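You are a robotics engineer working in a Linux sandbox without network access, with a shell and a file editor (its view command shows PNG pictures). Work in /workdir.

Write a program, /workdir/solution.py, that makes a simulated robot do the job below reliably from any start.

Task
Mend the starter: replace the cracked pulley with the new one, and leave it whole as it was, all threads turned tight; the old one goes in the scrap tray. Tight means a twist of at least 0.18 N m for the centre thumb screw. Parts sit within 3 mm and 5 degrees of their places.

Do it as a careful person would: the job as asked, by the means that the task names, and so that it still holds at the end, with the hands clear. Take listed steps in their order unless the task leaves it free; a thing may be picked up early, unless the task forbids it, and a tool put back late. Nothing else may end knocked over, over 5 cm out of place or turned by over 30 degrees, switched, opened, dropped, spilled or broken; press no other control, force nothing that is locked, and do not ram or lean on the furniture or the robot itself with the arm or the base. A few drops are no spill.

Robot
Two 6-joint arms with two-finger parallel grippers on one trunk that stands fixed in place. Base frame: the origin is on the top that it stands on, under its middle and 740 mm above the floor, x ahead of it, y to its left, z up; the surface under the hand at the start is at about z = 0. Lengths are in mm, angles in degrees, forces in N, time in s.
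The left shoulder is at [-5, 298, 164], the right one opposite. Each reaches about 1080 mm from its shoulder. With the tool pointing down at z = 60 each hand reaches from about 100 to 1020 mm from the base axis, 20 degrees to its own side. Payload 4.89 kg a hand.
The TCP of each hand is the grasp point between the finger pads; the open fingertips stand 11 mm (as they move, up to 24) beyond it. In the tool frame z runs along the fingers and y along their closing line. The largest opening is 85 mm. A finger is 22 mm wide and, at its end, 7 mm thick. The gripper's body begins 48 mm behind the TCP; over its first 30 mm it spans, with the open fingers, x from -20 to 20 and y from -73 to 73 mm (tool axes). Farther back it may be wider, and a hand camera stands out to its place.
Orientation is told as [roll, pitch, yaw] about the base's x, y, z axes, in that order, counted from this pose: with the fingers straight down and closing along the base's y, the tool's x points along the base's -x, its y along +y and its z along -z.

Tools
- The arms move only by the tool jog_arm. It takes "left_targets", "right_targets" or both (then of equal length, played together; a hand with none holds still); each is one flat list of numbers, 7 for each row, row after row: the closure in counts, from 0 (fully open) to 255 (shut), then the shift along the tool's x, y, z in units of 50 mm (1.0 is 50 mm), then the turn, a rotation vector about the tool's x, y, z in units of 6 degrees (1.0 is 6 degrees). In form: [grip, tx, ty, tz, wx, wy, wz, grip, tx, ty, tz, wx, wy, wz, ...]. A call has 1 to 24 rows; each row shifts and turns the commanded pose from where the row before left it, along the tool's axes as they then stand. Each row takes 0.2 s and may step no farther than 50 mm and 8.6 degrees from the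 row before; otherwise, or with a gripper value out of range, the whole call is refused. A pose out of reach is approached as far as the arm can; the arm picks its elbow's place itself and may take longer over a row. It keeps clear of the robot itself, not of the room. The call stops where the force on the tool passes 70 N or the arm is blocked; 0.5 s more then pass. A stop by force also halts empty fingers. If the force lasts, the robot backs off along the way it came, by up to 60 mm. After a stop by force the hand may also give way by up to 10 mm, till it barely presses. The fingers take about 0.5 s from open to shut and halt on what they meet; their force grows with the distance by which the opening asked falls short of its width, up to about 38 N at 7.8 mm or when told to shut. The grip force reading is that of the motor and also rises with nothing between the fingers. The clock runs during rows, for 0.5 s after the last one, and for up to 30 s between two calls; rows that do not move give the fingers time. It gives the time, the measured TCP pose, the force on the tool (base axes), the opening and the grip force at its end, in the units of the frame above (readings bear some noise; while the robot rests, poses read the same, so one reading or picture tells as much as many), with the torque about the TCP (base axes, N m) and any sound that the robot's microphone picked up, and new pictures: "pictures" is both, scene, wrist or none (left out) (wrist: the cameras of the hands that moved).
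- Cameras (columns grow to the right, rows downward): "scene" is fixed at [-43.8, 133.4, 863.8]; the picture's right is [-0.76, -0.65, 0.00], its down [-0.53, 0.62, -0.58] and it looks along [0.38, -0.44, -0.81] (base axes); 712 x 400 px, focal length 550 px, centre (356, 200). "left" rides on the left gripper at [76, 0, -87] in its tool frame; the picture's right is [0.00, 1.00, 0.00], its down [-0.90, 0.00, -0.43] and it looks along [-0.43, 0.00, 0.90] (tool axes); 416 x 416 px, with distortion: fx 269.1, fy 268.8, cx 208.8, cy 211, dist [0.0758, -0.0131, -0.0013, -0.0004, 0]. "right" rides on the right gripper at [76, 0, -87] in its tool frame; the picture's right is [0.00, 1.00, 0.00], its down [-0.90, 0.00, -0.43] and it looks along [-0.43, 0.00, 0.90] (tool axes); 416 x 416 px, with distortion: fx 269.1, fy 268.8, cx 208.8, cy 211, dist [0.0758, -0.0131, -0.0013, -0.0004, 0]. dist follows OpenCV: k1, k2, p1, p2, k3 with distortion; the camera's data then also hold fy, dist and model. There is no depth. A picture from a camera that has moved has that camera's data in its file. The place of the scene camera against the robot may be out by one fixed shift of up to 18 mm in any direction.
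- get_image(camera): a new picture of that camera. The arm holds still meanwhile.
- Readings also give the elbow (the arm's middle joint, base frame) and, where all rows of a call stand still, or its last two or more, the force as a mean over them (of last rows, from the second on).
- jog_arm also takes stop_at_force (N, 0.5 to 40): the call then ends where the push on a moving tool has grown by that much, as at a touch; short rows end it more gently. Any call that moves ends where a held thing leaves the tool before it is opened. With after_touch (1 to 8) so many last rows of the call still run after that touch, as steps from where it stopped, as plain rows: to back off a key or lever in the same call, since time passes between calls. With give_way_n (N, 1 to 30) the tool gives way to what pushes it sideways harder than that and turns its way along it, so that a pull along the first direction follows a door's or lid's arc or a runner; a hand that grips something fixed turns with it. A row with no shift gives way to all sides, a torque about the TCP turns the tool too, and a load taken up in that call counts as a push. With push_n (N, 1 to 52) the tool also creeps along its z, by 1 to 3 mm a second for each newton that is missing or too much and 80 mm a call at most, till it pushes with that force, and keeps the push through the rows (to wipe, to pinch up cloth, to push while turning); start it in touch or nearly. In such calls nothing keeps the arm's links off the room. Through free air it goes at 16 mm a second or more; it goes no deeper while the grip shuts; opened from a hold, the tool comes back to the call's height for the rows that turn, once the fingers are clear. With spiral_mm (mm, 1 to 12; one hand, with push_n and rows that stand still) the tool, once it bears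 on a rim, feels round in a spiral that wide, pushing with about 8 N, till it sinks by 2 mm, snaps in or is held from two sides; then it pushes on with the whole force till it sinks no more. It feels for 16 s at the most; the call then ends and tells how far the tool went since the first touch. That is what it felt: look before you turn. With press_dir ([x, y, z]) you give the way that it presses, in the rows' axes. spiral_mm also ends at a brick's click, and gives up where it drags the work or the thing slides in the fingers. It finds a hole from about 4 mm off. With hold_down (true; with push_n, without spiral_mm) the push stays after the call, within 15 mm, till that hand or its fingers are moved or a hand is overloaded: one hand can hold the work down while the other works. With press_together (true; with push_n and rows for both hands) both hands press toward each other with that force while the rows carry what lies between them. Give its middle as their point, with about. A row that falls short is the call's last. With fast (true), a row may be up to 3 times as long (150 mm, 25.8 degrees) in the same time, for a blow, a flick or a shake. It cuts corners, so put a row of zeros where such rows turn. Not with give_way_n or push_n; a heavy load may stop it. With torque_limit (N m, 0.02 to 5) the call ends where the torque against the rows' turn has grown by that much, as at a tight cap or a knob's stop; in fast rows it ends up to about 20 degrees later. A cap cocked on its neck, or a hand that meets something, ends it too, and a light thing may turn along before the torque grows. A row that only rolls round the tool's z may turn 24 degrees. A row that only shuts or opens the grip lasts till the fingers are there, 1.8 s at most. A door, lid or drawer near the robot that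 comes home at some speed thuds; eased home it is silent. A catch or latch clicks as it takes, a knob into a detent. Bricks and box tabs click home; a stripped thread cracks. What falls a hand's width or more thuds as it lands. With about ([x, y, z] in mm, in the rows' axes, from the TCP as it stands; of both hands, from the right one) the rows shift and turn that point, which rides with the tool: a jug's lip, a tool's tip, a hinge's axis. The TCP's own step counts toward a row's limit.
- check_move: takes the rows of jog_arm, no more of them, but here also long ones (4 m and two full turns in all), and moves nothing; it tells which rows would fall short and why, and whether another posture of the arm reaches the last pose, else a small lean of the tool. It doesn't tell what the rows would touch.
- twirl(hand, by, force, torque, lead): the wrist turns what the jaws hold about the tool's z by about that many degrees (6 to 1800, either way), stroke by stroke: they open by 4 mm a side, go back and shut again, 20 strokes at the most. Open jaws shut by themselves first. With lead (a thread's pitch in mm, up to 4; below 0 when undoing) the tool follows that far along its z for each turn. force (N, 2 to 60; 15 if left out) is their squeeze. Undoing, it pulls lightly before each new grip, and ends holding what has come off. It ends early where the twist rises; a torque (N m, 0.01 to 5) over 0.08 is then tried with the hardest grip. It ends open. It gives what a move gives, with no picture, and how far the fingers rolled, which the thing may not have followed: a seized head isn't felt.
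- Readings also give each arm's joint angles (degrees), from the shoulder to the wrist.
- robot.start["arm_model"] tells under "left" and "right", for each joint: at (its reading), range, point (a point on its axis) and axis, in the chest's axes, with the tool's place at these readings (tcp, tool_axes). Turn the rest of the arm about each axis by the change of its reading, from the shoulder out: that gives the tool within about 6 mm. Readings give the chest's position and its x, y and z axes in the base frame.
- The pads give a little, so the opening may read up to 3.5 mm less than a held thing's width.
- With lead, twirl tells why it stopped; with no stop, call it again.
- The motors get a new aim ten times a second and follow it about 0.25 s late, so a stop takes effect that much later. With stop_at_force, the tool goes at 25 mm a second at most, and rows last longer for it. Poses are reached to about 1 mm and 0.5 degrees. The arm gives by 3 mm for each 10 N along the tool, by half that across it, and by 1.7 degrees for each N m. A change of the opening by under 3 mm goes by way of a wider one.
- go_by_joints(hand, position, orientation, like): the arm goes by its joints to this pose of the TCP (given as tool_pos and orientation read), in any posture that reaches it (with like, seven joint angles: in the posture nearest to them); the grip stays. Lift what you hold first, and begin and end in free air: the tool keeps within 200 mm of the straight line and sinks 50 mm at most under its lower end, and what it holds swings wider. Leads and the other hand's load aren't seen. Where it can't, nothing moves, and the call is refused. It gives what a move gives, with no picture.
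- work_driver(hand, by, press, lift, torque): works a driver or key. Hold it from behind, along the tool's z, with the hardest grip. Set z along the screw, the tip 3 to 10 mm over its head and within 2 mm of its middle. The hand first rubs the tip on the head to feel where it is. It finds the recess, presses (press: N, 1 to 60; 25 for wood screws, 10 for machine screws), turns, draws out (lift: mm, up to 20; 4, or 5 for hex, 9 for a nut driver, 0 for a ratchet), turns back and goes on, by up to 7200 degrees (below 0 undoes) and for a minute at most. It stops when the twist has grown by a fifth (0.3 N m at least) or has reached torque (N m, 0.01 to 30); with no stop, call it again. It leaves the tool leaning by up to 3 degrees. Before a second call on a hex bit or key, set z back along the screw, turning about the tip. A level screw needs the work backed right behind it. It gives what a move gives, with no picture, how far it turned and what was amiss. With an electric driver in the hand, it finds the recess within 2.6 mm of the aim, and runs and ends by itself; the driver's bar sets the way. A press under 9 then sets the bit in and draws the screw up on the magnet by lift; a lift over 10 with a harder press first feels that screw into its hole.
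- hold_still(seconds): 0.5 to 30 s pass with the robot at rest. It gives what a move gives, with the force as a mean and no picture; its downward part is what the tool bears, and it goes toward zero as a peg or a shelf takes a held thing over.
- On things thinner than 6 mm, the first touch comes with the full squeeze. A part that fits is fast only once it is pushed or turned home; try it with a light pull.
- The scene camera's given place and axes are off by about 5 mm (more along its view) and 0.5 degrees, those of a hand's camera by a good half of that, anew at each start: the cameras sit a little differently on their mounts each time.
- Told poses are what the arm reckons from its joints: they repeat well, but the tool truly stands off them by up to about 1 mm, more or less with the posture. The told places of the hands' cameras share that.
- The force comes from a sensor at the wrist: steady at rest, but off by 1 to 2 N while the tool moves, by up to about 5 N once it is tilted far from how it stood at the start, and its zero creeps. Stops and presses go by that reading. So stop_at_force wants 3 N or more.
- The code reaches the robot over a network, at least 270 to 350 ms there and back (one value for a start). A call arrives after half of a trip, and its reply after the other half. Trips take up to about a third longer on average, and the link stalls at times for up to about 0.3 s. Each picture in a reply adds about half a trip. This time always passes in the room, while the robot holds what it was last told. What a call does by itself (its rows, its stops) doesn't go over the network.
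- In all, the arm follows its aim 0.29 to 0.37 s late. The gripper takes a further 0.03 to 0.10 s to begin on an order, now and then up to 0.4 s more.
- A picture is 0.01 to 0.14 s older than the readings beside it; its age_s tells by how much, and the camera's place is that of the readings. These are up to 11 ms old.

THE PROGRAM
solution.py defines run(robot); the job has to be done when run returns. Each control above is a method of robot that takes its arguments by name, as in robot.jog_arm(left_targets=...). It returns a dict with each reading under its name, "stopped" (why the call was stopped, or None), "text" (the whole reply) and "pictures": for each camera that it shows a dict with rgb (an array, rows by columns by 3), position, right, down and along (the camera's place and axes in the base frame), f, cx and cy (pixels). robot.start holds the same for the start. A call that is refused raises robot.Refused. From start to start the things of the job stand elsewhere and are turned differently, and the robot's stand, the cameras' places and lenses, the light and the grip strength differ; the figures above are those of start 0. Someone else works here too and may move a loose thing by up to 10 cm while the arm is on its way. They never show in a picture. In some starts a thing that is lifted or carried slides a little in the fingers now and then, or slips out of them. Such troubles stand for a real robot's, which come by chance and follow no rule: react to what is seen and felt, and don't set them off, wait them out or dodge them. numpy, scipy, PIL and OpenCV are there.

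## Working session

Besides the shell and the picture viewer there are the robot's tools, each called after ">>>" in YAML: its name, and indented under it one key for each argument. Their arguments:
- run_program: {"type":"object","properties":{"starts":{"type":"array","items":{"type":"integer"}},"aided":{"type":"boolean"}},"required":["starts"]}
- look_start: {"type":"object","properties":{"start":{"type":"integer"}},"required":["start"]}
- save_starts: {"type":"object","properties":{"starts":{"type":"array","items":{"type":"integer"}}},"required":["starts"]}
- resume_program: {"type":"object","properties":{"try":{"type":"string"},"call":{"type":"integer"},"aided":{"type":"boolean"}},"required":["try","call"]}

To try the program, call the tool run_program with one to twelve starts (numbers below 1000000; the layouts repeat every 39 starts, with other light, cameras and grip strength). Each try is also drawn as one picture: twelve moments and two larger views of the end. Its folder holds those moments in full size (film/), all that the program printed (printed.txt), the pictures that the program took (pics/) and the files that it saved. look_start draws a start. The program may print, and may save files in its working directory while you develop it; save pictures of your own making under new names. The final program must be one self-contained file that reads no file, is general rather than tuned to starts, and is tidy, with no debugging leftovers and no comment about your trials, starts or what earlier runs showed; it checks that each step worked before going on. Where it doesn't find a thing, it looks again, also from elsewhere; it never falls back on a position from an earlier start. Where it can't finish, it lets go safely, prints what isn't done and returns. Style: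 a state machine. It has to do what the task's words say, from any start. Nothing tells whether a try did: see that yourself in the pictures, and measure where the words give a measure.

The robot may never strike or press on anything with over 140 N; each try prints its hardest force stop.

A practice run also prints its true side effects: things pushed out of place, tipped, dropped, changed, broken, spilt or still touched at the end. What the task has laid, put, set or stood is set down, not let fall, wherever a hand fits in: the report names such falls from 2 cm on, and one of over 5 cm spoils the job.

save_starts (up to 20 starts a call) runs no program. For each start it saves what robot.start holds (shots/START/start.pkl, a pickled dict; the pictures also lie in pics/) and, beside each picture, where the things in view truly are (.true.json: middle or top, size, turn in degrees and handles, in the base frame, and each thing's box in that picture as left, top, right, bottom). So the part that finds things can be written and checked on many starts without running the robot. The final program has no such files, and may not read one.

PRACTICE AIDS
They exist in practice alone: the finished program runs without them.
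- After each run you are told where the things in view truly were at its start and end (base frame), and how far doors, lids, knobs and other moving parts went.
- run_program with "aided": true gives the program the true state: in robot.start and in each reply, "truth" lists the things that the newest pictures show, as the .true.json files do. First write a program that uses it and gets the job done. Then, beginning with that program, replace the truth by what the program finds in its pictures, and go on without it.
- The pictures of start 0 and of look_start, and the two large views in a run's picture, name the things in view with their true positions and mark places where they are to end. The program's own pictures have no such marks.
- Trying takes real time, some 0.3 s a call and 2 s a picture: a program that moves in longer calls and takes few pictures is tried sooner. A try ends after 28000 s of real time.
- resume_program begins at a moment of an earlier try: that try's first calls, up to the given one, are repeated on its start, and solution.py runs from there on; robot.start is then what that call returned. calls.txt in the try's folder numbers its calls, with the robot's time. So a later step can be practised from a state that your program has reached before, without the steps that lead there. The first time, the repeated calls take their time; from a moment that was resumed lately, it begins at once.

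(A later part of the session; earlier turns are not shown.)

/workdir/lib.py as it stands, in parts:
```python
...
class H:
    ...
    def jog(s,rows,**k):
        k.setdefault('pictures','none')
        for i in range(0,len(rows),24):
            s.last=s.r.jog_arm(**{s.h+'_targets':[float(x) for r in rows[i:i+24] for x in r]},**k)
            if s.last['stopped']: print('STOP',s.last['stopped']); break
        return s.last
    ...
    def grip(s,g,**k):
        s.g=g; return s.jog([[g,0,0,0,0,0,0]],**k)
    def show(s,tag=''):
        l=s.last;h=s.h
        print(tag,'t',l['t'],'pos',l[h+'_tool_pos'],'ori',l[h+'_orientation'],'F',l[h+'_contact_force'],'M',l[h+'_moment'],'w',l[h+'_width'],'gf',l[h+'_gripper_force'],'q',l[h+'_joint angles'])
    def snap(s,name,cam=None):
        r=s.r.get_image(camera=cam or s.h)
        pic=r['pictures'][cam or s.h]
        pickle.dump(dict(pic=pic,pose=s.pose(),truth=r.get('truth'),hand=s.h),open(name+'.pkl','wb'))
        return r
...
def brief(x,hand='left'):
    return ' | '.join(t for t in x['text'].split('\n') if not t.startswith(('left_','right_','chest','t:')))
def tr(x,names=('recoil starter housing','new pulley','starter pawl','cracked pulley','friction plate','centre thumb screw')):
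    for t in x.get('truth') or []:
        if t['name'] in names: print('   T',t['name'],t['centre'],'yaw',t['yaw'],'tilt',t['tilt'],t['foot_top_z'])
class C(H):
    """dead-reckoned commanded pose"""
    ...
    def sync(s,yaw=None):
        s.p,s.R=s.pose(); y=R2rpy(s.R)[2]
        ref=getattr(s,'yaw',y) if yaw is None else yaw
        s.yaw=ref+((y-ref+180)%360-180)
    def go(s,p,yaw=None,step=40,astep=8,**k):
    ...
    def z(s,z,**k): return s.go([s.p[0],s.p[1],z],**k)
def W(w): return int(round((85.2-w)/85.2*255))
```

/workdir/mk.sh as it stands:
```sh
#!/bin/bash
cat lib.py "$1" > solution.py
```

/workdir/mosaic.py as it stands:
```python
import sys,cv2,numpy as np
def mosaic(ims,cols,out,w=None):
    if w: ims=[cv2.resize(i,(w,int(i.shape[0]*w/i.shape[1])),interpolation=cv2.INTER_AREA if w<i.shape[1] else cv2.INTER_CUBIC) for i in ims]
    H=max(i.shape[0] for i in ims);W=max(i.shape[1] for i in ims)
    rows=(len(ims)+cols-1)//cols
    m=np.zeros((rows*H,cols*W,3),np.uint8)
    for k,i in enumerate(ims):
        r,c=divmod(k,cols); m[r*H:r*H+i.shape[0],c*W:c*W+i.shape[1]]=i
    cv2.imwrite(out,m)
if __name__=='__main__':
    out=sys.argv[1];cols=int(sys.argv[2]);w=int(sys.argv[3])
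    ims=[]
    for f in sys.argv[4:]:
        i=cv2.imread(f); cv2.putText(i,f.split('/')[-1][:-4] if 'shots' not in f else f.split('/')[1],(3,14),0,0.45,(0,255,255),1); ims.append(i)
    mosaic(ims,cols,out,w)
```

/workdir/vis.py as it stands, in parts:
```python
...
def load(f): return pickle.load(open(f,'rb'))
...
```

>>> resume_program:
  try: "runs/013_start11"
  call: 194
  aided: true

```text
start 11: the program ran to its end; ended at 615 s after 36 calls; force stops 0; side effects: none; picture: runs/014_start11/film.png
truly, at the start (base frame, mm): recoil starter housing middle [305.0, -320.0, 24.0], turned -90.0 degrees; new pulley middle [267.0, -160.0, 16.0], turned 95.0 degrees; starter pawl middle [333.0, -327.0, 39.0], turned -90.0 degrees; starter pawl middle [297.0, -313.0, 39.0], turned 90.0 degrees; friction plate middle [315.0, -320.0, 47.0], turned -90.0 degrees; centre thumb screw middle [315.0, -320.0, 50.0], turned -90.0 degrees; cracked pulley middle [315.0, -320.0, 28.0], turned -90.0 degrees; scrap top [310.0, -540.0, 4.0], turned -90.0 degrees; leaflet middle [590.0, -343.0, 133.0], turned -95.0 degrees; scrap tray middle [310.0, -540.0, 14.0], turned -90.0 degrees; case thumb nut middle [429.0, 75.0, 8.0], turned -90.0 degrees; screw stand middle [395.0, -130.0, 10.0], turned -90.0 degrees; gear case cover middle [412.0, 227.0, 22.0], turned -90.0 degrees
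truly, at the end (base frame, mm): recoil starter housing middle [309.0, -307.0, 24.0], turned -170.0 degrees; new pulley middle [311.0, -317.0, 28.0], turned -168.0 degrees; starter pawl middle [309.0, -336.0, 39.0], turned -168.0 degrees; starter pawl middle [314.0, -299.0, 39.0], turned 13.0 degrees; friction plate middle [312.0, -317.0, 47.0], turned 101.0 degrees; centre thumb screw middle [311.0, -317.0, 50.0], turned 121.0 degrees; cracked pulley middle [180.0, -250.0, 17.0], turned -90.0 degrees; scrap top [310.0, -540.0, 4.0], turned -90.0 degrees; screw stand middle [395.0, -129.0, 10.0], turned -90.0 degrees; scrap tray middle [310.0, -540.0, 14.0], turned -90.0 degrees; leaflet middle [590.0, -343.0, 133.0], turned -95.0 degrees
 M [-0.06, 0.04, 0.03] w 26.0 gf 19.4 q [61.2, 45.1, 0.0, 65.8, 110.8, 90.2, -7.5]
turn9 t 557.7 pos [312.9, -316.5, 81.6] ori [-0.4, -0.2, 123.4] F [1.5, 1.0, 1.3] M [-0.03, 0.05, -0.02] w 26.0 gf 19.5 q [61.3, 45.2, 0.0, 65.6, 110.7, 90.4, -175.3]
back t 561.9 pos [313.1, -315.9, 80.9] ori [0.3, 0.2, -68.5] F [1.9, 1.5, 0.8] M [-0.04, -0.01, 0.04] w 25.5 gf 19.4 q [61.2, 45.1, 0.0, 65.9, 110.9, 90.3, -7.3]
turn10 t 564.3 pos [312.5, -316.7, 80.5] ori [-0.2, 0.0, 123.5] F [0.6, 0.1, 0.7] M [-0.11, 0.21, 0.04] w 25.5 gf 19.0 q [61.2, 45.2, 0.0, 65.9, 111.0, 90.2, -175.3]
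back t 568.5 pos [312.5, -316.6, 80.1] ori [0.3, 0.1, -68.5] F [-1.4, 0.5, 0.6] M [0.02, 0.02, 0.02] w 26.0 gf 19.2 q [61.3, 45.2, 0.0, 65.9, 111.0, 90.3, -7.2]
turn11 t 570.9 pos [313.5, -316.2, 79.6] ori [0.0, 0.0, 123.5] F [1.1, 0.6, -0.1] M [-0.03, 0.09, 0.01] w 26.0 gf 19.3 q [61.1, 45.2, 0.0, 66.0, 111.2, 90.0, -175.4]
back t 575.0 pos [313.3, -316.3, 79.4] ori [0.3, 0.2, -68.5] F [0.1, 0.0, 1.1] M [-0.04, -0.02, 0.03] w 25.5 gf 19.1 q [61.2, 45.3, 0.0, 65.8, 111.0, 90.3, -7.3]
turn12 t 577.4 pos [313.1, -316.3, 79.1] ori [-0.2, 0.1, 123.4] F [0.1, 0.5, 0.3] M [-0.19, 0.18, 0.01] w 25.5 gf 18.3 q [61.2, 45.2, 0.0, 66.1, 111.4, 90.2, -175.4]
back t 581.6 pos [313.0, -316.2, 78.9] ori [0.3, 0.0, -68.4] F [0.6, -0.4, 1.1] M [0.0, 0.05, 0.02] w 26.0 gf 19.4 q [61.2, 45.2, 0.0, 66.1, 111.3, 90.3, -7.2]
STOP stopped in row 7 (left hand): the torque grew by the amount asked; the commanded pose is now the measured one
turn13 t 584.9 pos [312.9, -316.7, 78.5] ori [-0.2, 0.1, 144.5] F [-0.4, 0.4, -0.2] M [-0.04, 0.07, -0.11] w 26.0 gf 19.4 q [61.2, 45.3, 0.0, 66.0, 111.3, 90.2, -154.3]
left joints allow a turn about the tool's z of: [20.0, -330.0] | stopped in row 7 (left hand): the torque grew by the amount asked; the commanded pose is now the measured one
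   T recoil starter housing [313.0, -306.0, 24.0] yaw -180.0 tilt 0 [3.0, 45.0]
   T friction plate [313.0, -316.0, 47.0] yaw 91.0 tilt 0 [40.0, 54.0]
   T centre thumb screw [313.0, -316.0, 50.0] yaw 121.0 tilt 0 [35.0, 66.0]
 t 613.9 pos [312.4, -317.7, 78.1] ori [0.3, 0.3, 144.7] F [0.0, 0.3, 0.0] M [-0.06, -0.01, 0.0] w 38.5 gf 0.0 q [61.2, 45.2, 0.0, 66.4, 112.0, 89.8, -154.1]
fingers rolled: 360.0 | strokes: 3
   T recoil starter housing [309.0, -307.0, 24.0] yaw -170.0 tilt 0 [3.0, 45.0]
   T friction plate [312.0, -317.0, 47.0] yaw 101.0 tilt 0 [40.0, 54.0]
   T centre thumb screw [311.0, -317.0, 50.0] yaw 121.0 tilt 0 [35.0, 66.0]
```

```bash
cd /workdir; D=$(ls -d runs/*/ | tail -1); grep -v "^STOP" $D/printed.txt | sed 's/left joints allow[^|]*//; s/ q \[.*//' | cut -c1-260
```

```text
 t 474.4 pos [309.9, -317.8, 94.8] ori [0.2, 0.5, -120.2] F [0.3, -0.3, 0.0] M [0.02, 0.02, 0.01] w 26.0 gf 18.4
spiral t 492.8 pos [314.4, -316.1, 89.2] ori [0.2, 0.4, -119.7] F [2.7, 0.2, 5.1] M [0.02, 0.12, -0.09] w 26.0 gf 19.1
| the left tool went since the first touch: [4.8, 1.7, -0.6]
   T recoil starter housing [305.0, -317.0, 24.0] yaw -77.0 tilt 0 [3.0, 45.0]
   T friction plate [314.0, -315.0, 47.0] yaw -167.0 tilt 0 [40.0, 54.0]
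   T centre thumb screw [315.0, -315.0, 56.0] yaw -119.0 tilt 0 [41.0, 72.0]
turn0 t 495.8 pos [315.0, -315.4, 88.9] ori [-0.4, 0.1, 123.4] F [2.2, 3.8, 5.8] M [-0.04, 0.02, 0.03] w 26.0 gf 19.2
   T recoil starter housing [306.0, -318.0, 24.0] yaw -78.0 tilt 0 [3.0, 45.0]
   T friction plate [315.0, -316.0, 47.0] yaw -168.0 tilt 0 [40.0, 54.0]
   T centre thumb screw [316.0, -316.0, 56.0] yaw 125.0 tilt 0 [41.0, 72.0]
back t 500.9 pos [313.1, -316.1, 87.8] ori [0.4, 0.1, -68.7] F [2.6, 0.5, 1.9] M [-0.03, -0.06, 0.02] w 25.5 gf 18.9
turn1 t 503.3 pos [312.3, -316.7, 87.2] ori [-0.1, 0.1, 123.3] F [0.8, -2.8, 2.6] M [-0.26, 0.16, 0.02] w 25.5 gf 18.8
   T recoil starter housing [302.0, -318.0, 24.0] yaw -78.0 tilt 0 [3.0, 45.0]
   T friction plate [311.0, -315.0, 47.0] yaw -168.0 tilt 0 [40.0, 54.0]
   T centre thumb screw [312.0, -316.0, 56.0] yaw -44.0 tilt 0 [40.0, 71.0]
back t 508.0 pos [312.5, -316.0, 86.2] ori [0.3, 0.2, -68.8] F [-1.8, 0.7, 0.2] M [0.0, 0.02, 0.01] w 26.0 gf 19.1
turn2 t 510.4 pos [313.0, -316.5, 86.7] ori [-0.4, 0.2, 123.1] F [2.5, 1.0, 2.4] M [-0.07, 0.09, 0.02] w 26.0 gf 19.6
back t 514.6 pos [313.0, -316.1, 85.6] ori [0.4, 0.1, -68.4] F [2.4, 1.0, 0.4] M [-0.02, 0.02, 0.01] w 25.5 gf 18.8
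turn3 t 516.9 pos [312.2, -316.8, 85.3] ori [-0.2, -0.2, 123.6] F [0.1, -1.1, 0.4] M [-0.14, 0.19, 0.0] w 25.5 gf 18.9
   T recoil starter housing [302.0, -317.0, 24.0] yaw -81.0 tilt 0 [3.0, 45.0]
   T friction plate [311.0, -315.0, 47.0] yaw -171.0 tilt 0 [40.0, 54.0]
   T centre thumb screw [312.0, -315.0, 55.0] yaw -20.0 tilt 0 [39.0, 70.0]
back t 521.6 pos [311.9, -316.6, 84.9] ori [0.2, 0.2, -68.4] F [-2.0, 0.2, 1.0] M [-0.03, 0.09, 0.02] w 26.0 gf 19.3
turn4 t 524.0 pos [313.6, -316.0, 84.8] ori [-0.2, -0.2, 123.1] F [2.3, 2.9, 2.5] M [-0.07, -0.01, 0.03] w 26.0 gf 19.0
back t 528.8 pos [312.9, -316.5, 84.2] ori [0.2, 0.1, -68.4] F [0.7, 0.3, 0.1] M [0.0, -0.02, 0.04] w 25.5 gf 18.2
turn5 t 531.1 pos [312.8, -316.6, 83.7] ori [0.0, 0.1, 123.3] F [-1.3, -1.2, 2.0] M [-0.04, 0.19, -0.01] w 25.5 gf 18.7
back t 535.3 pos [312.4, -316.4, 83.3] ori [0.3, 0.0, -68.4] F [0.5, 0.9, 0.5] M [-0.06, 0.06, 0.03] w 26.0 gf 19.4
turn6 t 537.6 pos [312.8, -316.6, 83.0] ori [-0.1, -0.1, 123.5] F [0.8, -0.2, 0.8] M [-0.13, 0.13, 0.04] w 26.0 gf 19.3
back t 541.8 pos [312.5, -316.5, 83.0] ori [0.3, 0.1, -68.5] F [-1.2, 0.8, 0.6] M [-0.02, -0.01, 0.02] w 25.5 gf 18.8
turn7 t 544.2 pos [312.8, -316.4, 82.6] ori [-0.1, -0.1, 123.4] F [0.2, 0.4, 0.8] M [-0.07, 0.01, 0.01] w 25.5 gf 18.9
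back t 548.3 pos [312.6, -316.3, 82.4] ori [0.4, 0.3, -68.6] F [-1.0, 0.4, 0.1] M [-0.04, 0.04, 0.05] w 26.0 gf 18.3
turn8 t 550.7 pos [313.0, -316.4, 82.0] ori [-0.1, -0.1, 123.4] F [-0.1, 0.1, 0.7] M [-0.18, 0.08, 0.0] w 26.0 gf 18.5
   T recoil starter housing [303.0, -317.0, 24.0] yaw -86.0 tilt 0 [3.0, 45.0]
   T friction plate [312.0, -315.0, 47.0] yaw -175.0 tilt 0 [40.0, 54.0]
   T centre thumb screw [313.0, -316.0, 53.0] yaw -141.0 tilt 0 [37.0, 68.0]
back t 555.3 pos [312.8, -316.3, 81.6] ori [0.2, 0.1, -68.7] F [-1.1, -0.2, 1.0] M [-0.06, 0.04, 0.03] w 26.0 gf 19.4
turn9 t 557.7 pos [312.9, -316.5, 81.6] ori [-0.4, -0.2, 123.4] F [1.5, 1.0, 1.3] M [-0.03, 0.05, -0.02] w 26.0 gf 19.5
back t 561.9 pos [313.1, -315.9, 80.9] ori [0.3, 0.2, -68.5] F [1.9, 1.5, 0.8] M [-0.04, -0.01, 0.04] w 25.5 gf 19.4
turn10 t 564.3 pos [312.5, -316.7, 80.5] ori [-0.2, 0.0, 123.5] F [0.6, 0.1, 0.7] M [-0.11, 0.21, 0.04] w 25.5 gf 19.0
back t 568.5 pos [312.5, -316.6, 80.1] ori [0.3, 0.1, -68.5] F [-1.4, 0.5, 0.6] M [0.02, 0.02, 0.02] w 26.0 gf 19.2
turn11 t 570.9 pos [313.5, -316.2, 79.6] ori [0.0, 0.0, 123.5] F [1.1, 0.6, -0.1] M [-0.03, 0.09, 0.01] w 26.0 gf 19.3
back t 575.0 pos [313.3, -316.3, 79.4] ori [0.3, 0.2, -68.5] F [0.1, 0.0, 1.1] M [-0.04, -0.02, 0.03] w 25.5 gf 19.1
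turn12 t 577.4 pos [313.1, -316.3, 79.1] ori [-0.2, 0.1, 123.4] F [0.1, 0.5, 0.3] M [-0.19, 0.18, 0.01] w 25.5 gf 18.3
back t 581.6 pos [313.0, -316.2, 78.9] ori [0.3, 0.0, -68.4] F [0.6, -0.4, 1.1] M [0.0, 0.05, 0.02] w 26.0 gf 19.4
turn13 t 584.9 pos [312.9, -316.7, 78.5] ori [-0.2, 0.1, 144.5] F [-0.4, 0.4, -0.2] M [-0.04, 0.07, -0.11] w 26.0 gf 19.4
| stopped in row 7 (left hand): the torque grew by the amount asked; the commanded pose is now the measured one
   T recoil starter housing [313.0, -306.0, 24.0] yaw -180.0 tilt 0 [3.0, 45.0]
   T friction plate [313.0, -316.0, 47.0] yaw 91.0 tilt 0 [40.0, 54.0]
   T centre thumb screw [313.0, -316.0, 50.0] yaw 121.0 tilt 0 [35.0, 66.0]
 t 613.9 pos [312.4, -317.7, 78.1] ori [0.3, 0.3, 144.7] F [0.0, 0.3, 0.0] M [-0.06, -0.01, 0.0] w 38.5 gf 0.0
fingers rolled: 360.0 | strokes: 3
   T recoil starter housing [309.0, -307.0, 24.0] yaw -170.0 tilt 0 [3.0, 45.0]
   T friction plate [312.0, -317.0, 47.0] yaw 101.0 tilt 0 [40.0, 54.0]
   T centre thumb screw [311.0, -317.0, 50.0] yaw 121.0 tilt 0 [35.0, 66.0]
```

```bash
cd /workdir; tail -1 runs/014_start11/calls.txt; cat > e11.py <<'E'
S=['centre thumb screw','recoil starter housing']
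def run(robot):
    l=C(robot,'left',-215); l.g=W(38); l.show()
    l.go([311.4,-317.2,80.5],-100); l.last=robot.hold_still(seconds=1); l.show('zero')
    l.grip(255); l.last=robot.hold_still(seconds=1); l.show('grip')
    l.jog([[255,0,0,0,0,0,0]]*3,push_n=15,hold_down=True); l.show('push'); print(brief(l.last))
    for k in range(5):
        l.jog([[255,0,0,0,0,0,0.4]]*2+[[255,0,0,0,0,0,0]]*3,push_n=15); l.show(f'turn{k}'); print(brief(l.last))
        tr(l.snap(f't{k}'),S)
    l.last=robot.hold_still(seconds=1); l.show('hold')
    for k in range(5):
        l.jog([[255,0,0,0,0,0,0.6]]*2+[[255,0,0,0,0,0,0]]*3,push_n=15); l.show(f'turn{k}'); print(brief(l.last))
        tr(l.snap(f't{k}'),S)
E
./mk.sh e11.py
```

```text
230 614.2 s get_image
```

>>> resume_program:
  try: "runs/014_start11"
  call: 230
  aided: true

```text
start 11: the program ran to its end; ended at 653 s after 26 calls; force stops 0; side effects: rs screw is still touched; picture: runs/015_start11/film.png
truly, at the start (base frame, mm): recoil starter housing middle [305.0, -320.0, 24.0], turned -90.0 degrees; new pulley middle [267.0, -160.0, 16.0], turned 95.0 degrees; starter pawl middle [333.0, -327.0, 39.0], turned -90.0 degrees; starter pawl middle [297.0, -313.0, 39.0], turned 90.0 degrees; friction plate middle [315.0, -320.0, 47.0], turned -90.0 degrees; centre thumb screw middle [315.0, -320.0, 50.0], turned -90.0 degrees; cracked pulley middle [315.0, -320.0, 28.0], turned -90.0 degrees; scrap top [310.0, -540.0, 4.0], turned -90.0 degrees; leaflet middle [590.0, -343.0, 133.0], turned -95.0 degrees; scrap tray middle [310.0, -540.0, 14.0], turned -90.0 degrees; case thumb nut middle [429.0, 75.0, 8.0], turned -90.0 degrees; screw stand middle [395.0, -130.0, 10.0], turned -90.0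 degrees; gear case cover middle [412.0, 227.0, 22.0], turned -90.0 degrees
truly, at the end (base frame, mm): recoil starter housing middle [309.0, -308.0, 24.0], turned -170.0 degrees; new pulley middle [311.0, -317.0, 28.0], turned -168.0 degrees; starter pawl middle [314.0, -299.0, 39.0], turned 13.0 degrees; friction plate middle [312.0, -317.0, 47.0], turned 100.0 degrees; centre thumb screw middle [311.0, -317.0, 50.0], turned 93.0 degrees; cracked pulley middle [180.0, -250.0, 17.0], turned -90.0 degrees; scrap top [310.0, -540.0, 4.0], turned -90.0 degrees; scrap tray middle [310.0, -540.0, 14.0], turned -90.0 degrees; leaflet middle [590.0, -343.0, 133.0], turned -95.0 degrees
10.0 tilt 0 [35.0, 66.0]
turn4 t 637.3 pos [310.8, -318.2, 78.3] ori [-0.1, 0.1, -123.8] F [-2.4, 0.4, 15.1] M [0.08, 0.12, 0.16] w 25.5 gf 31.8 q [61.4, 45.5, 0.0, 65.6, 110.9, 90.1, -62.4]
left joints allow a turn about the tool's z of: [110.0, -230.0]
   T recoil starter housing [309.0, -307.0, 24.0] yaw -170.0 tilt 0 [3.0, 45.0]
   T centre thumb screw [311.0, -317.0, 50.0] yaw 109.0 tilt 0 [35.0, 66.0]
hold t 639.8 pos [310.8, -318.2, 78.3] ori [-0.1, 0.1, -123.9] F [-2.6, 0.6, 15.0] M [0.03, 0.07, 0.13] w 25.5 gf 31.8 q [61.3, 45.5, 0.0, 65.6, 111.0, 90.0, -62.5]
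turn0 t 641.7 pos [310.8, -318.3, 77.7] ori [-0.3, 0.3, -130.8] F [-4.5, 3.0, 15.6] M [0.12, 0.05, 0.21] w 25.5 gf 31.8 q [61.4, 45.7, 0.0, 65.4, 110.6, 90.2, -69.4]
left joints allow a turn about the tool's z of: [100.0, -240.0]
   T recoil starter housing [309.0, -307.0, 24.0] yaw -170.0 tilt 0 [3.0, 45.0]
   T centre thumb screw [311.0, -317.0, 50.0] yaw 108.0 tilt 0 [35.0, 66.0]
turn1 t 644.4 pos [310.8, -318.2, 77.3] ori [0.0, 0.0, -137.9] F [-3.9, 3.1, 16.2] M [0.04, 0.12, 0.29] w 25.5 gf 32.0 q [61.3, 45.5, 0.0, 65.9, 111.3, 90.0, -76.5]
left joints allow a turn about the tool's z of: [90.0, -250.0]
   T recoil starter housing [309.0, -307.0, 24.0] yaw -170.0 tilt 0 [3.0, 45.0]
   T centre thumb screw [311.0, -317.0, 50.0] yaw 104.0 tilt 0 [35.0, 66.0]
turn2 t 647.0 pos [310.7, -318.1, 76.8] ori [-0.2, 0.0, -145.3] F [-3.9, 3.3, 15.8] M [0.09, 0.17, 0.24] w 26.0 gf 31.9 q [61.4, 45.6, 0.0, 65.7, 111.1, 90.0, -83.9]
left joints allow a turn about the tool's z of: [90.0, -260.0]
   T recoil starter housing [309.0, -307.0, 24.0] yaw -170.0 tilt 0 [3.0, 45.0]
   T centre thumb screw [311.0, -317.0, 50.0] yaw 103.0 tilt 0 [35.0, 66.0]
turn3 t 649.5 pos [310.7, -317.9, 76.5] ori [-0.1, 0.0, -152.8] F [-3.5, 1.7, 14.3] M [0.16, 0.11, 0.08] w 25.5 gf 31.7 q [61.3, 45.5, 0.0, 65.9, 111.4, 90.0, -91.5]
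left joints allow a turn about the tool's z of: [80.0, -260.0]
   T recoil starter housing [309.0, -307.0, 24.0] yaw -170.0 tilt 0 [3.0, 45.0]
   T centre thumb screw [311.0, -317.0, 50.0] yaw 98.0 tilt 0 [35.0, 66.0]
turn4 t 652.0 pos [310.6, -318.1, 75.9] ori [-0.2, 0.0, -159.5] F [-3.9, 2.9, 14.4] M [-0.01, 0.04, 0.24] w 25.5 gf 31.9 q [61.3, 45.6, 0.0, 65.8, 111.2, 90.0, -98.2]
left joints allow a turn about the tool's z of: [70.0, -270.0]
   T recoil starter housing [309.0, -308.0, 24.0] yaw -170.0 tilt 0 [3.0, 45.0]
   T centre thumb screw [311.0, -317.0, 50.0] yaw 93.0 tilt 0 [35.0, 66.0]
```

```bash
cd /workdir; D=$(ls -d runs/*/ | tail -1); grep -v "^STOP" $D/printed.txt | sed 's/left joints allow[^|]*//; s/ q \[.*//' | grep -v '^$' | cut -c1-200 | head -24
```

```text
 t 614.2 pos [312.4, -317.6, 78.3] ori [0.4, 0.4, 144.8] F [0.3, 0.3, 0.1] M [-0.06, 0.03, 0.0] w 38.5 gf 0.1
zero t 620.3 pos [311.1, -317.3, 79.4] ori [0.1, 0.1, -100.3] F [0.4, -0.2, 0.5] M [0.02, 0.05, 0.02] w 38.5 gf 0.2
grip t 623.5 pos [311.0, -317.2, 79.6] ori [0.1, 0.1, -99.8] F [-1.4, 0.3, 0.5] M [-0.07, 0.0, 0.0] w 26.0 gf 31.4
push t 625.1 pos [311.1, -317.2, 79.6] ori [0.1, 0.1, -99.8] F [-3.2, 3.6, 15.9] M [0.16, 0.04, 0.01] w 26.0 gf 32.4
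turn0 t 627.2 pos [311.1, -317.4, 79.5] ori [-0.1, 0.2, -104.5] F [-1.9, 4.5, 16.0] M [0.2, 0.19, 0.23] w 26.0 gf 31.6
   T recoil starter housing [309.0, -307.0, 24.0] yaw -170.0 tilt 0 [3.0, 45.0]
   T centre thumb screw [311.0, -317.0, 50.0] yaw 117.0 tilt 0 [35.0, 66.0]
turn1 t 629.7 pos [311.2, -317.4, 79.5] ori [-0.1, 0.2, -109.1] F [-2.8, 4.8, 16.0] M [0.15, 0.05, 0.22] w 26.0 gf 31.9
   T recoil starter housing [309.0, -307.0, 24.0] yaw -170.0 tilt 0 [3.0, 45.0]
   T centre thumb screw [311.0, -317.0, 50.0] yaw 113.0 tilt 0 [35.0, 66.0]
turn2 t 632.3 pos [311.0, -317.8, 79.4] ori [-0.2, 0.0, -113.9] F [-2.2, 4.2, 14.1] M [0.14, 0.14, 0.22] w 26.0 gf 31.9
   T recoil starter housing [309.0, -307.0, 24.0] yaw -170.0 tilt 0 [3.0, 45.0]
   T centre thumb screw [311.0, -317.0, 50.0] yaw 110.0 tilt 0 [35.0, 66.0]
turn3 t 634.8 pos [310.8, -318.2, 79.1] ori [0.0, 0.1, -119.0] F [-2.6, 0.1, 14.7] M [0.06, 0.09, 0.22] w 26.0 gf 32.1
   T recoil starter housing [309.0, -307.0, 24.0] yaw -170.0 tilt 0 [3.0, 45.0]
   T centre thumb screw [311.0, -317.0, 50.0] yaw 110.0 tilt 0 [35.0, 66.0]
turn4 t 637.3 pos [310.8, -318.2, 78.3] ori [-0.1, 0.1, -123.8] F [-2.4, 0.4, 15.1] M [0.08, 0.12, 0.16] w 25.5 gf 31.8
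   T recoil starter housing [309.0, -307.0, 24.0] yaw -170.0 tilt 0 [3.0, 45.0]
   T centre thumb screw [311.0, -317.0, 50.0] yaw 109.0 tilt 0 [35.0, 66.0]
hold t 639.8 pos [310.8, -318.2, 78.3] ori [-0.1, 0.1, -123.9] F [-2.6, 0.6, 15.0] M [0.03, 0.07, 0.13] w 25.5 gf 31.8
turn0 t 641.7 pos [310.8, -318.3, 77.7] ori [-0.3, 0.3, -130.8] F [-4.5, 3.0, 15.6] M [0.12, 0.05, 0.21] w 25.5 gf 31.8
   T recoil starter housing [309.0, -307.0, 24.0] yaw -170.0 tilt 0 [3.0, 45.0]
   T centre thumb screw [311.0, -317.0, 50.0] yaw 108.0 tilt 0 [35.0, 66.0]
turn1 t 644.4 pos [310.8, -318.2, 77.3] ori [0.0, 0.0, -137.9] F [-3.9, 3.1, 16.2] M [0.04, 0.12, 0.29] w 25.5 gf 32.0
```

```bash
cd /workdir; cat > e12.py <<'E'
def st(l,tag):
    x=l.r.get_image(camera='left'); T={t['name']:t for t in x['truth']}; s=T['centre thumb screw']; h=T['recoil starter housing']; a=l.last
    print(tag,'tool',a['left_orientation'][2],'z',a['left_tool_pos'][2],'Fz',a['left_contact_force'],'Mz',a['left_moment'][2],'w',a['left_width'],'rel',(s['yaw']-h['yaw'])%360,'h',h['yaw'],s['foot_top_z'][0],(a['stopped'] or '')[:60])
def run(robot):
    l=C(robot,'left',-215); l.g=W(38); l.show()
    l.go([311.4,-317.2,81.5],-200)
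    l.grip(255); Z=[[255,0,0,0,0,0,0]]
    l.jog(Z*3,push_n=8); st(l,'push')
    for k in range(10):
        l.jog([[255,0,0,0,0,0,-0.5*(1+k//3)]]*2+Z*3,push_n=8); st(l,f'undo{k}')
    for k in range(18):
        l.jog([[255,0,0,0,0,0,1.0]]*2+Z*3,push_n=8); st(l,f'do{k}')
    l.grip(W(38)); l.sync(); l.z(81.5); l.go(l.p,-100); l.grip(255); st(l,'regrip')
    for k in range(4):
        l.jog([[255,0,0,0,0,0,0.5]]*3); st(l,f'free{k}')
    for k in range(4):
        l.jog([[255,0,0,0,0,0,-0.5]]*3); st(l,f'freeback{k}')
E
./mk.sh e12.py
```

```text
(no output)
```

>>> resume_program:
  try: "runs/014_start11"
  call: 230
  aided: true

```text
start 11: the program ran to its end; ended at 713 s after 81 calls; force stops 0; side effects: rs screw is still touched; picture: runs/016_start11/film.png
truly, at the start (base frame, mm): recoil starter housing middle [305.0, -320.0, 24.0], turned -90.0 degrees; new pulley middle [267.0, -160.0, 16.0], turned 95.0 degrees; starter pawl middle [333.0, -327.0, 39.0], turned -90.0 degrees; starter pawl middle [297.0, -313.0, 39.0], turned 90.0 degrees; friction plate middle [315.0, -320.0, 47.0], turned -90.0 degrees; centre thumb screw middle [315.0, -320.0, 50.0], turned -90.0 degrees; cracked pulley middle [315.0, -320.0, 28.0], turned -90.0 degrees; scrap top [310.0, -540.0, 4.0], turned -90.0 degrees; leaflet middle [590.0, -343.0, 133.0], turned -95.0 degrees; scrap tray middle [310.0, -540.0, 14.0], turned -90.0 degrees; case thumb nut middle [429.0, 75.0, 8.0], turned -90.0 degrees; screw stand middle [395.0, -130.0, 10.0], turned -90.0 degrees; gear case cover middle [412.0, 227.0, 22.0], turned -90.0 degrees
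truly, at the end (base frame, mm): recoil starter housing middle [310.0, -308.0, 24.0], turned 180.0 degrees; new pulley middle [310.0, -318.0, 28.0], turned -179.0 degrees; starter pawl middle [316.0, -301.0, 39.0], turned 2.0 degrees; friction plate middle [311.0, -318.0, 47.0], turned 90.0 degrees; centre thumb screw middle [310.0, -318.0, 50.0], turned 91.0 degrees; cracked pulley middle [180.0, -250.0, 17.0], turned -90.0 degrees; scrap top [310.0, -540.0, 4.0], turned -90.0 degrees; scrap tray middle [310.0, -540.0, 14.0], turned -90.0 degrees; leaflet middle [590.0, -343.0, 133.0], turned -95.0 degrees
7 tool -110.2 z 82.1 Fz [-0.9, 2.6, 8.3] Mz -0.03 w 25.5 rel 21.0 h -170.0 35.0 
undo8 tool -92.4 z 82.2 Fz [-0.8, 2.7, 7.9] Mz -0.03 w 25.5 rel 39.0 h -170.0 35.0 
undo9 tool -68.4 z 82.2 Fz [-0.3, 3.1, 8.0] Mz -0.02 w 25.5 rel 63.0 h -170.0 35.0 
do0 tool -80.1 z 82.2 Fz [-1.1, 2.1, 8.4] Mz 0.04 w 25.5 rel 51.0 h -170.0 35.0 
do1 tool -91.8 z 82.1 Fz [-0.8, 2.3, 8.3] Mz 0.02 w 25.5 rel 40.0 h -170.0 35.0 
do2 tool -103.8 z 82.1 Fz [-0.6, 2.3, 8.3] Mz 0.01 w 25.5 rel 28.0 h -170.0 35.0 
do3 tool -115.9 z 82.1 Fz [-0.7, 2.1, 7.9] Mz 0.01 w 25.5 rel 16.0 h -170.0 35.0 
do4 tool -128.0 z 82.0 Fz [-0.9, 2.6, 8.4] Mz 0.03 w 25.5 rel 3.0 h -170.0 35.0 
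do5 tool -139.9 z 82.0 Fz [-0.7, 2.5, 8.2] Mz 0.03 w 25.5 rel 352.0 h -170.0 35.0 
do6 tool -152.0 z 82.0 Fz [-0.9, 2.8, 8.5] Mz 0.01 w 25.5 rel 339.0 h -170.0 35.0 
do7 tool -164.0 z 81.9 Fz [-0.9, 2.8, 8.5] Mz 0.02 w 25.5 rel 327.0 h -170.0 35.0 
do8 tool -175.8 z 81.9 Fz [-1.0, 3.5, 8.3] Mz 0.03 w 25.5 rel 316.0 h -170.0 35.0 
do9 tool 172.1 z 81.9 Fz [-1.4, 3.4, 8.3] Mz 0.06 w 25.5 rel 304.0 h -170.0 35.0 
do10 tool 160.5 z 81.9 Fz [-1.0, 2.2, 8.5] Mz 0.14 w 25.5 rel 292.0 h -170.0 35.0 
do11 tool 148.3 z 81.7 Fz [-0.4, 1.8, 8.0] Mz 0.19 w 25.5 rel 281.0 h -170.0 35.0 
do12 tool 136.6 z 81.6 Fz [0.4, 0.3, 8.2] Mz 0.34 w 25.5 rel 273.0 h -170.0 35.0 
do13 tool 124.3 z 81.5 Fz [-0.6, -0.4, 7.9] Mz 0.28 w 25.5 rel 271.0 h 180.0 35.0 
do14 tool 123.5 z 81.4 Fz [2.1, 0.2, 7.2] Mz 0.23 w 25.5 rel 272.0 h 179.0 35.0 
do15 tool 123.3 z 81.4 Fz [3.2, 1.0, 7.6] Mz 0.15 w 25.5 rel 272.0 h 179.0 35.0 
do16 tool 123.2 z 81.3 Fz [2.3, 1.2, 7.8] Mz 0.14 w 25.5 rel 272.0 h 179.0 35.0 
do17 tool 123.1 z 81.3 Fz [3.8, 0.4, 7.0] Mz 0.02 w 25.5 rel 272.0 h 179.0 35.0 
regrip tool -100.3 z 78.3 Fz [2.5, -0.8, 2.4] Mz -0.03 w 25.2 rel 272.0 h 179.0 35.0 
free0 tool -109.0 z 78.0 Fz [-0.7, 0.1, 4.3] Mz 0.21 w 25.5 rel 271.0 h 173.0 35.0 
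free1 tool -118.0 z 77.9 Fz [0.9, 1.2, 1.2] Mz 0.05 w 25.5 rel 272.0 h 164.0 35.0 
free2 tool -127.2 z 77.8 Fz [1.2, 0.1, 0.4] Mz 0.07 w 25.5 rel 271.0 h 156.0 35.0 
free3 tool -136.2 z 77.8 Fz [-0.2, -0.9, 0.5] Mz 0.1 w 25.5 rel 271.0 h 147.0 35.0 
freeback0 tool -127.4 z 77.9 Fz [1.1, -0.6, 0.4] Mz 0.02 w 25.5 rel 271.0 h 155.0 35.0 
freeback1 tool -118.5 z 77.8 Fz [-0.1, -0.3, 0.1] Mz -0.1 w 25.5 rel 271.0 h 163.0 35.0 
freeback2 tool -109.4 z 77.7 Fz [-0.9, 0.5, 4.1] Mz -0.37 w 25.5 rel 272.0 h 171.0 35.0 
freeback3 tool -100.4 z 77.7 Fz [1.5, -0.8, 0.1] Mz -0.03 w 25.5 rel 271.0 h 180.0 35.0
```

```bash
cd /workdir; D=$(ls -d runs/*/ | tail -1); cut -c1-130 $D/printed.txt | head -16
```

```text
 t 614.2 pos [312.4, -317.7, 78.1] ori [0.4, 0.4, 144.8] F [0.3, 0.3, 0.1] M [-0.06, 0.03, 0.0] w 38.5 gf 0.1 q [61.2, 45.2, 0.0, 
push tool 160.1 z 82.0 Fz [-0.9, 2.8, 8.5] Mz 0.03 w 25.5 rel 291.0 h -170.0 35.0 
undo0 tool 165.8 z 81.9 Fz [-0.8, 2.7, 8.4] Mz -0.08 w 25.5 rel 297.0 h -170.0 35.0 
undo1 tool 171.7 z 82.0 Fz [-1.0, 2.7, 8.2] Mz -0.06 w 25.5 rel 303.0 h -170.0 35.0 
undo2 tool 177.8 z 82.0 Fz [-0.6, 2.0, 6.4] Mz -0.04 w 25.5 rel 309.0 h -170.0 35.0 
undo3 tool -170.3 z 82.0 Fz [-1.1, 2.0, 6.3] Mz -0.03 w 25.5 rel 321.0 h -170.0 35.0 
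undo4 tool -158.3 z 82.0 Fz [-0.5, 1.5, 6.2] Mz -0.02 w 25.5 rel 333.0 h -170.0 35.0 
undo5 tool -146.1 z 82.0 Fz [-1.0, 2.2, 8.2] Mz -0.04 w 25.5 rel 345.0 h -170.0 35.0 
undo6 tool -128.4 z 82.1 Fz [-1.0, 2.5, 8.2] Mz -0.03 w 25.5 rel 3.0 h -170.0 35.0 
undo7 tool -110.2 z 82.1 Fz [-0.9, 2.6, 8.3] Mz -0.03 w 25.5 rel 21.0 h -170.0 35.0 
undo8 tool -92.4 z 82.2 Fz [-0.8, 2.7, 7.9] Mz -0.03 w 25.5 rel 39.0 h -170.0 35.0 
undo9 tool -68.4 z 82.2 Fz [-0.3, 3.1, 8.0] Mz -0.02 w 25.5 rel 63.0 h -170.0 35.0 
do0 tool -80.1 z 82.2 Fz [-1.1, 2.1, 8.4] Mz 0.04 w 25.5 rel 51.0 h -170.0 35.0 
do1 tool -91.8 z 82.1 Fz [-0.8, 2.3, 8.3] Mz 0.02 w 25.5 rel 40.0 h -170.0 35.0 
do2 tool -103.8 z 82.1 Fz [-0.6, 2.3, 8.3] Mz 0.01 w 25.5 rel 28.0 h -170.0 35.0 
do3 tool -115.9 z 82.1 Fz [-0.7, 2.1, 7.9] Mz 0.01 w 25.5 rel 16.0 h -170.0 35.0 
```

```bash
cd /workdir
python3 mosaic.py v/m.png 6 290 $(for s in 1 5 6 8 11 14 20 25 13 16 23 18; do echo shots/$s/pics/000_right.png; done) $(for s in 1 3 9 19 20 22; do echo shots/$s/pics/000_left.png; done)
python3 - <<'E'
import pickle,numpy as np
for s in range(29):
    d=pickle.load(open(f'shots/{s}/start.pkl','rb')); o=[]
    for c in('left','right'):
        p=d['pictures'][c]; a=p['rgb'].reshape(-1,3).astype(float); g=a[(a[:,1]>a[:,0]*1.04)&(a[:,1]>a[:,2]*1.04)&(a[:,1]>70)]
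        m=np.median(g,0) if len(g) else np.ones(3); o.append(f"{c[0]} n={len(g)//1000}k G={m[1]:.0f} r/g={m[0]/m[1]:.2f} b/g={m[2]/m[1]:.2f} f={p['f']}")
    print(s,*o)
E
```

```text
0 l n=73k G=166 r/g=0.93 b/g=0.81 f=269.1 r n=106k G=174 r/g=0.91 b/g=0.78 f=269.1
1 l n=87k G=186 r/g=0.84 b/g=0.83 f=269.1 r n=51k G=193 r/g=0.89 b/g=0.80 f=269.1
2 l n=55k G=149 r/g=0.92 b/g=0.81 f=269.1 r n=75k G=150 r/g=0.89 b/g=0.81 f=269.1
3 l n=91k G=136 r/g=0.77 b/g=0.86 f=269.1 r n=90k G=143 r/g=0.87 b/g=0.80 f=269.1
4 l n=83k G=141 r/g=0.91 b/g=0.79 f=269.1 r n=83k G=153 r/g=0.95 b/g=0.78 f=269.1
5 l n=57k G=132 r/g=0.95 b/g=0.77 f=269.1 r n=56k G=150 r/g=0.92 b/g=0.80 f=269.1
6 l n=85k G=134 r/g=0.87 b/g=0.81 f=269.1 r n=54k G=127 r/g=0.91 b/g=0.78 f=269.1
7 l n=87k G=164 r/g=0.91 b/g=0.79 f=269.1 r n=73k G=125 r/g=0.93 b/g=0.75 f=269.1
8 l n=90k G=168 r/g=0.89 b/g=0.83 f=269.1 r n=44k G=173 r/g=0.89 b/g=0.81 f=269.1
9 l n=80k G=185 r/g=0.90 b/g=0.84 f=269.1 r n=75k G=186 r/g=0.90 b/g=0.82 f=269.1
10 l n=73k G=155 r/g=0.87 b/g=0.85 f=269.1 r n=81k G=148 r/g=0.90 b/g=0.80 f=269.1
11 l n=70k G=146 r/g=0.90 b/g=0.80 f=269.1 r n=54k G=171 r/g=0.91 b/g=0.77 f=269.1
12 l n=64k G=145 r/g=0.93 b/g=0.79 f=269.1 r n=90k G=142 r/g=0.89 b/g=0.80 f=269.1
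13 l n=88k G=143 r/g=0.92 b/g=0.80 f=269.1 r n=81k G=154 r/g=0.89 b/g=0.80 f=269.1
14 l n=97k G=153 r/g=0.89 b/g=0.82 f=269.1 r n=59k G=163 r/g=0.87 b/g=0.83 f=269.1
15 l n=103k G=147 r/g=0.90 b/g=0.82 f=269.1 r n=92k G=152 r/g=0.88 b/g=0.82 f=269.1
16 l n=92k G=150 r/g=0.87 b/g=0.80 f=269.1 r n=64k G=149 r/g=0.93 b/g=0.79 f=269.1
17 l n=89k G=156 r/g=0.87 b/g=0.87 f=269.1 r n=111k G=197 r/g=0.90 b/g=0.83 f=269.1
18 l n=88k G=156 r/g=0.89 b/g=0.81 f=269.1 r n=73k G=127 r/g=0.90 b/g=0.80 f=269.1
19 l n=80k G=176 r/g=0.89 b/g=0.82 f=269.1 r n=0k G=1 r/g=1.00 b/g=1.00 f=269.1
20 l n=91k G=190 r/g=0.85 b/g=0.85 f=269.1 r n=75k G=195 r/g=0.89 b/g=0.82 f=269.1
21 l n=90k G=155 r/g=0.90 b/g=0.81 f=269.1 r n=70k G=134 r/g=0.89 b/g=0.78 f=269.1
22 l n=72k G=119 r/g=0.94 b/g=0.79 f=269.1 r n=83k G=153 r/g=0.80 b/g=0.84 f=269.1
23 l n=88k G=125 r/g=0.93 b/g=0.78 f=269.1 r n=67k G=122 r/g=0.92 b/g=0.77 f=269.1
24 l n=79k G=151 r/g=0.92 b/g=0.80 f=269.1 r n=73k G=124 r/g=0.94 b/g=0.77 f=269.1
25 l n=80k G=167 r/g=0.89 b/g=0.80 f=269.1 r n=59k G=187 r/g=0.89 b/g=0.81 f=269.1
26 l n=66k G=134 r/g=0.84 b/g=0.85 f=269.1 r n=95k G=150 r/g=0.89 b/g=0.78 f=269.1
27 l n=68k G=149 r/g=0.95 b/g=0.81 f=269.1 r n=66k G=204 r/g=0.86 b/g=0.85 f=269.1
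28 l n=74k G=127 r/g=0.89 b/g=0.85 f=269.1 r n=83k G=124 r/g=0.90 b/g=0.81 f=269.1
```

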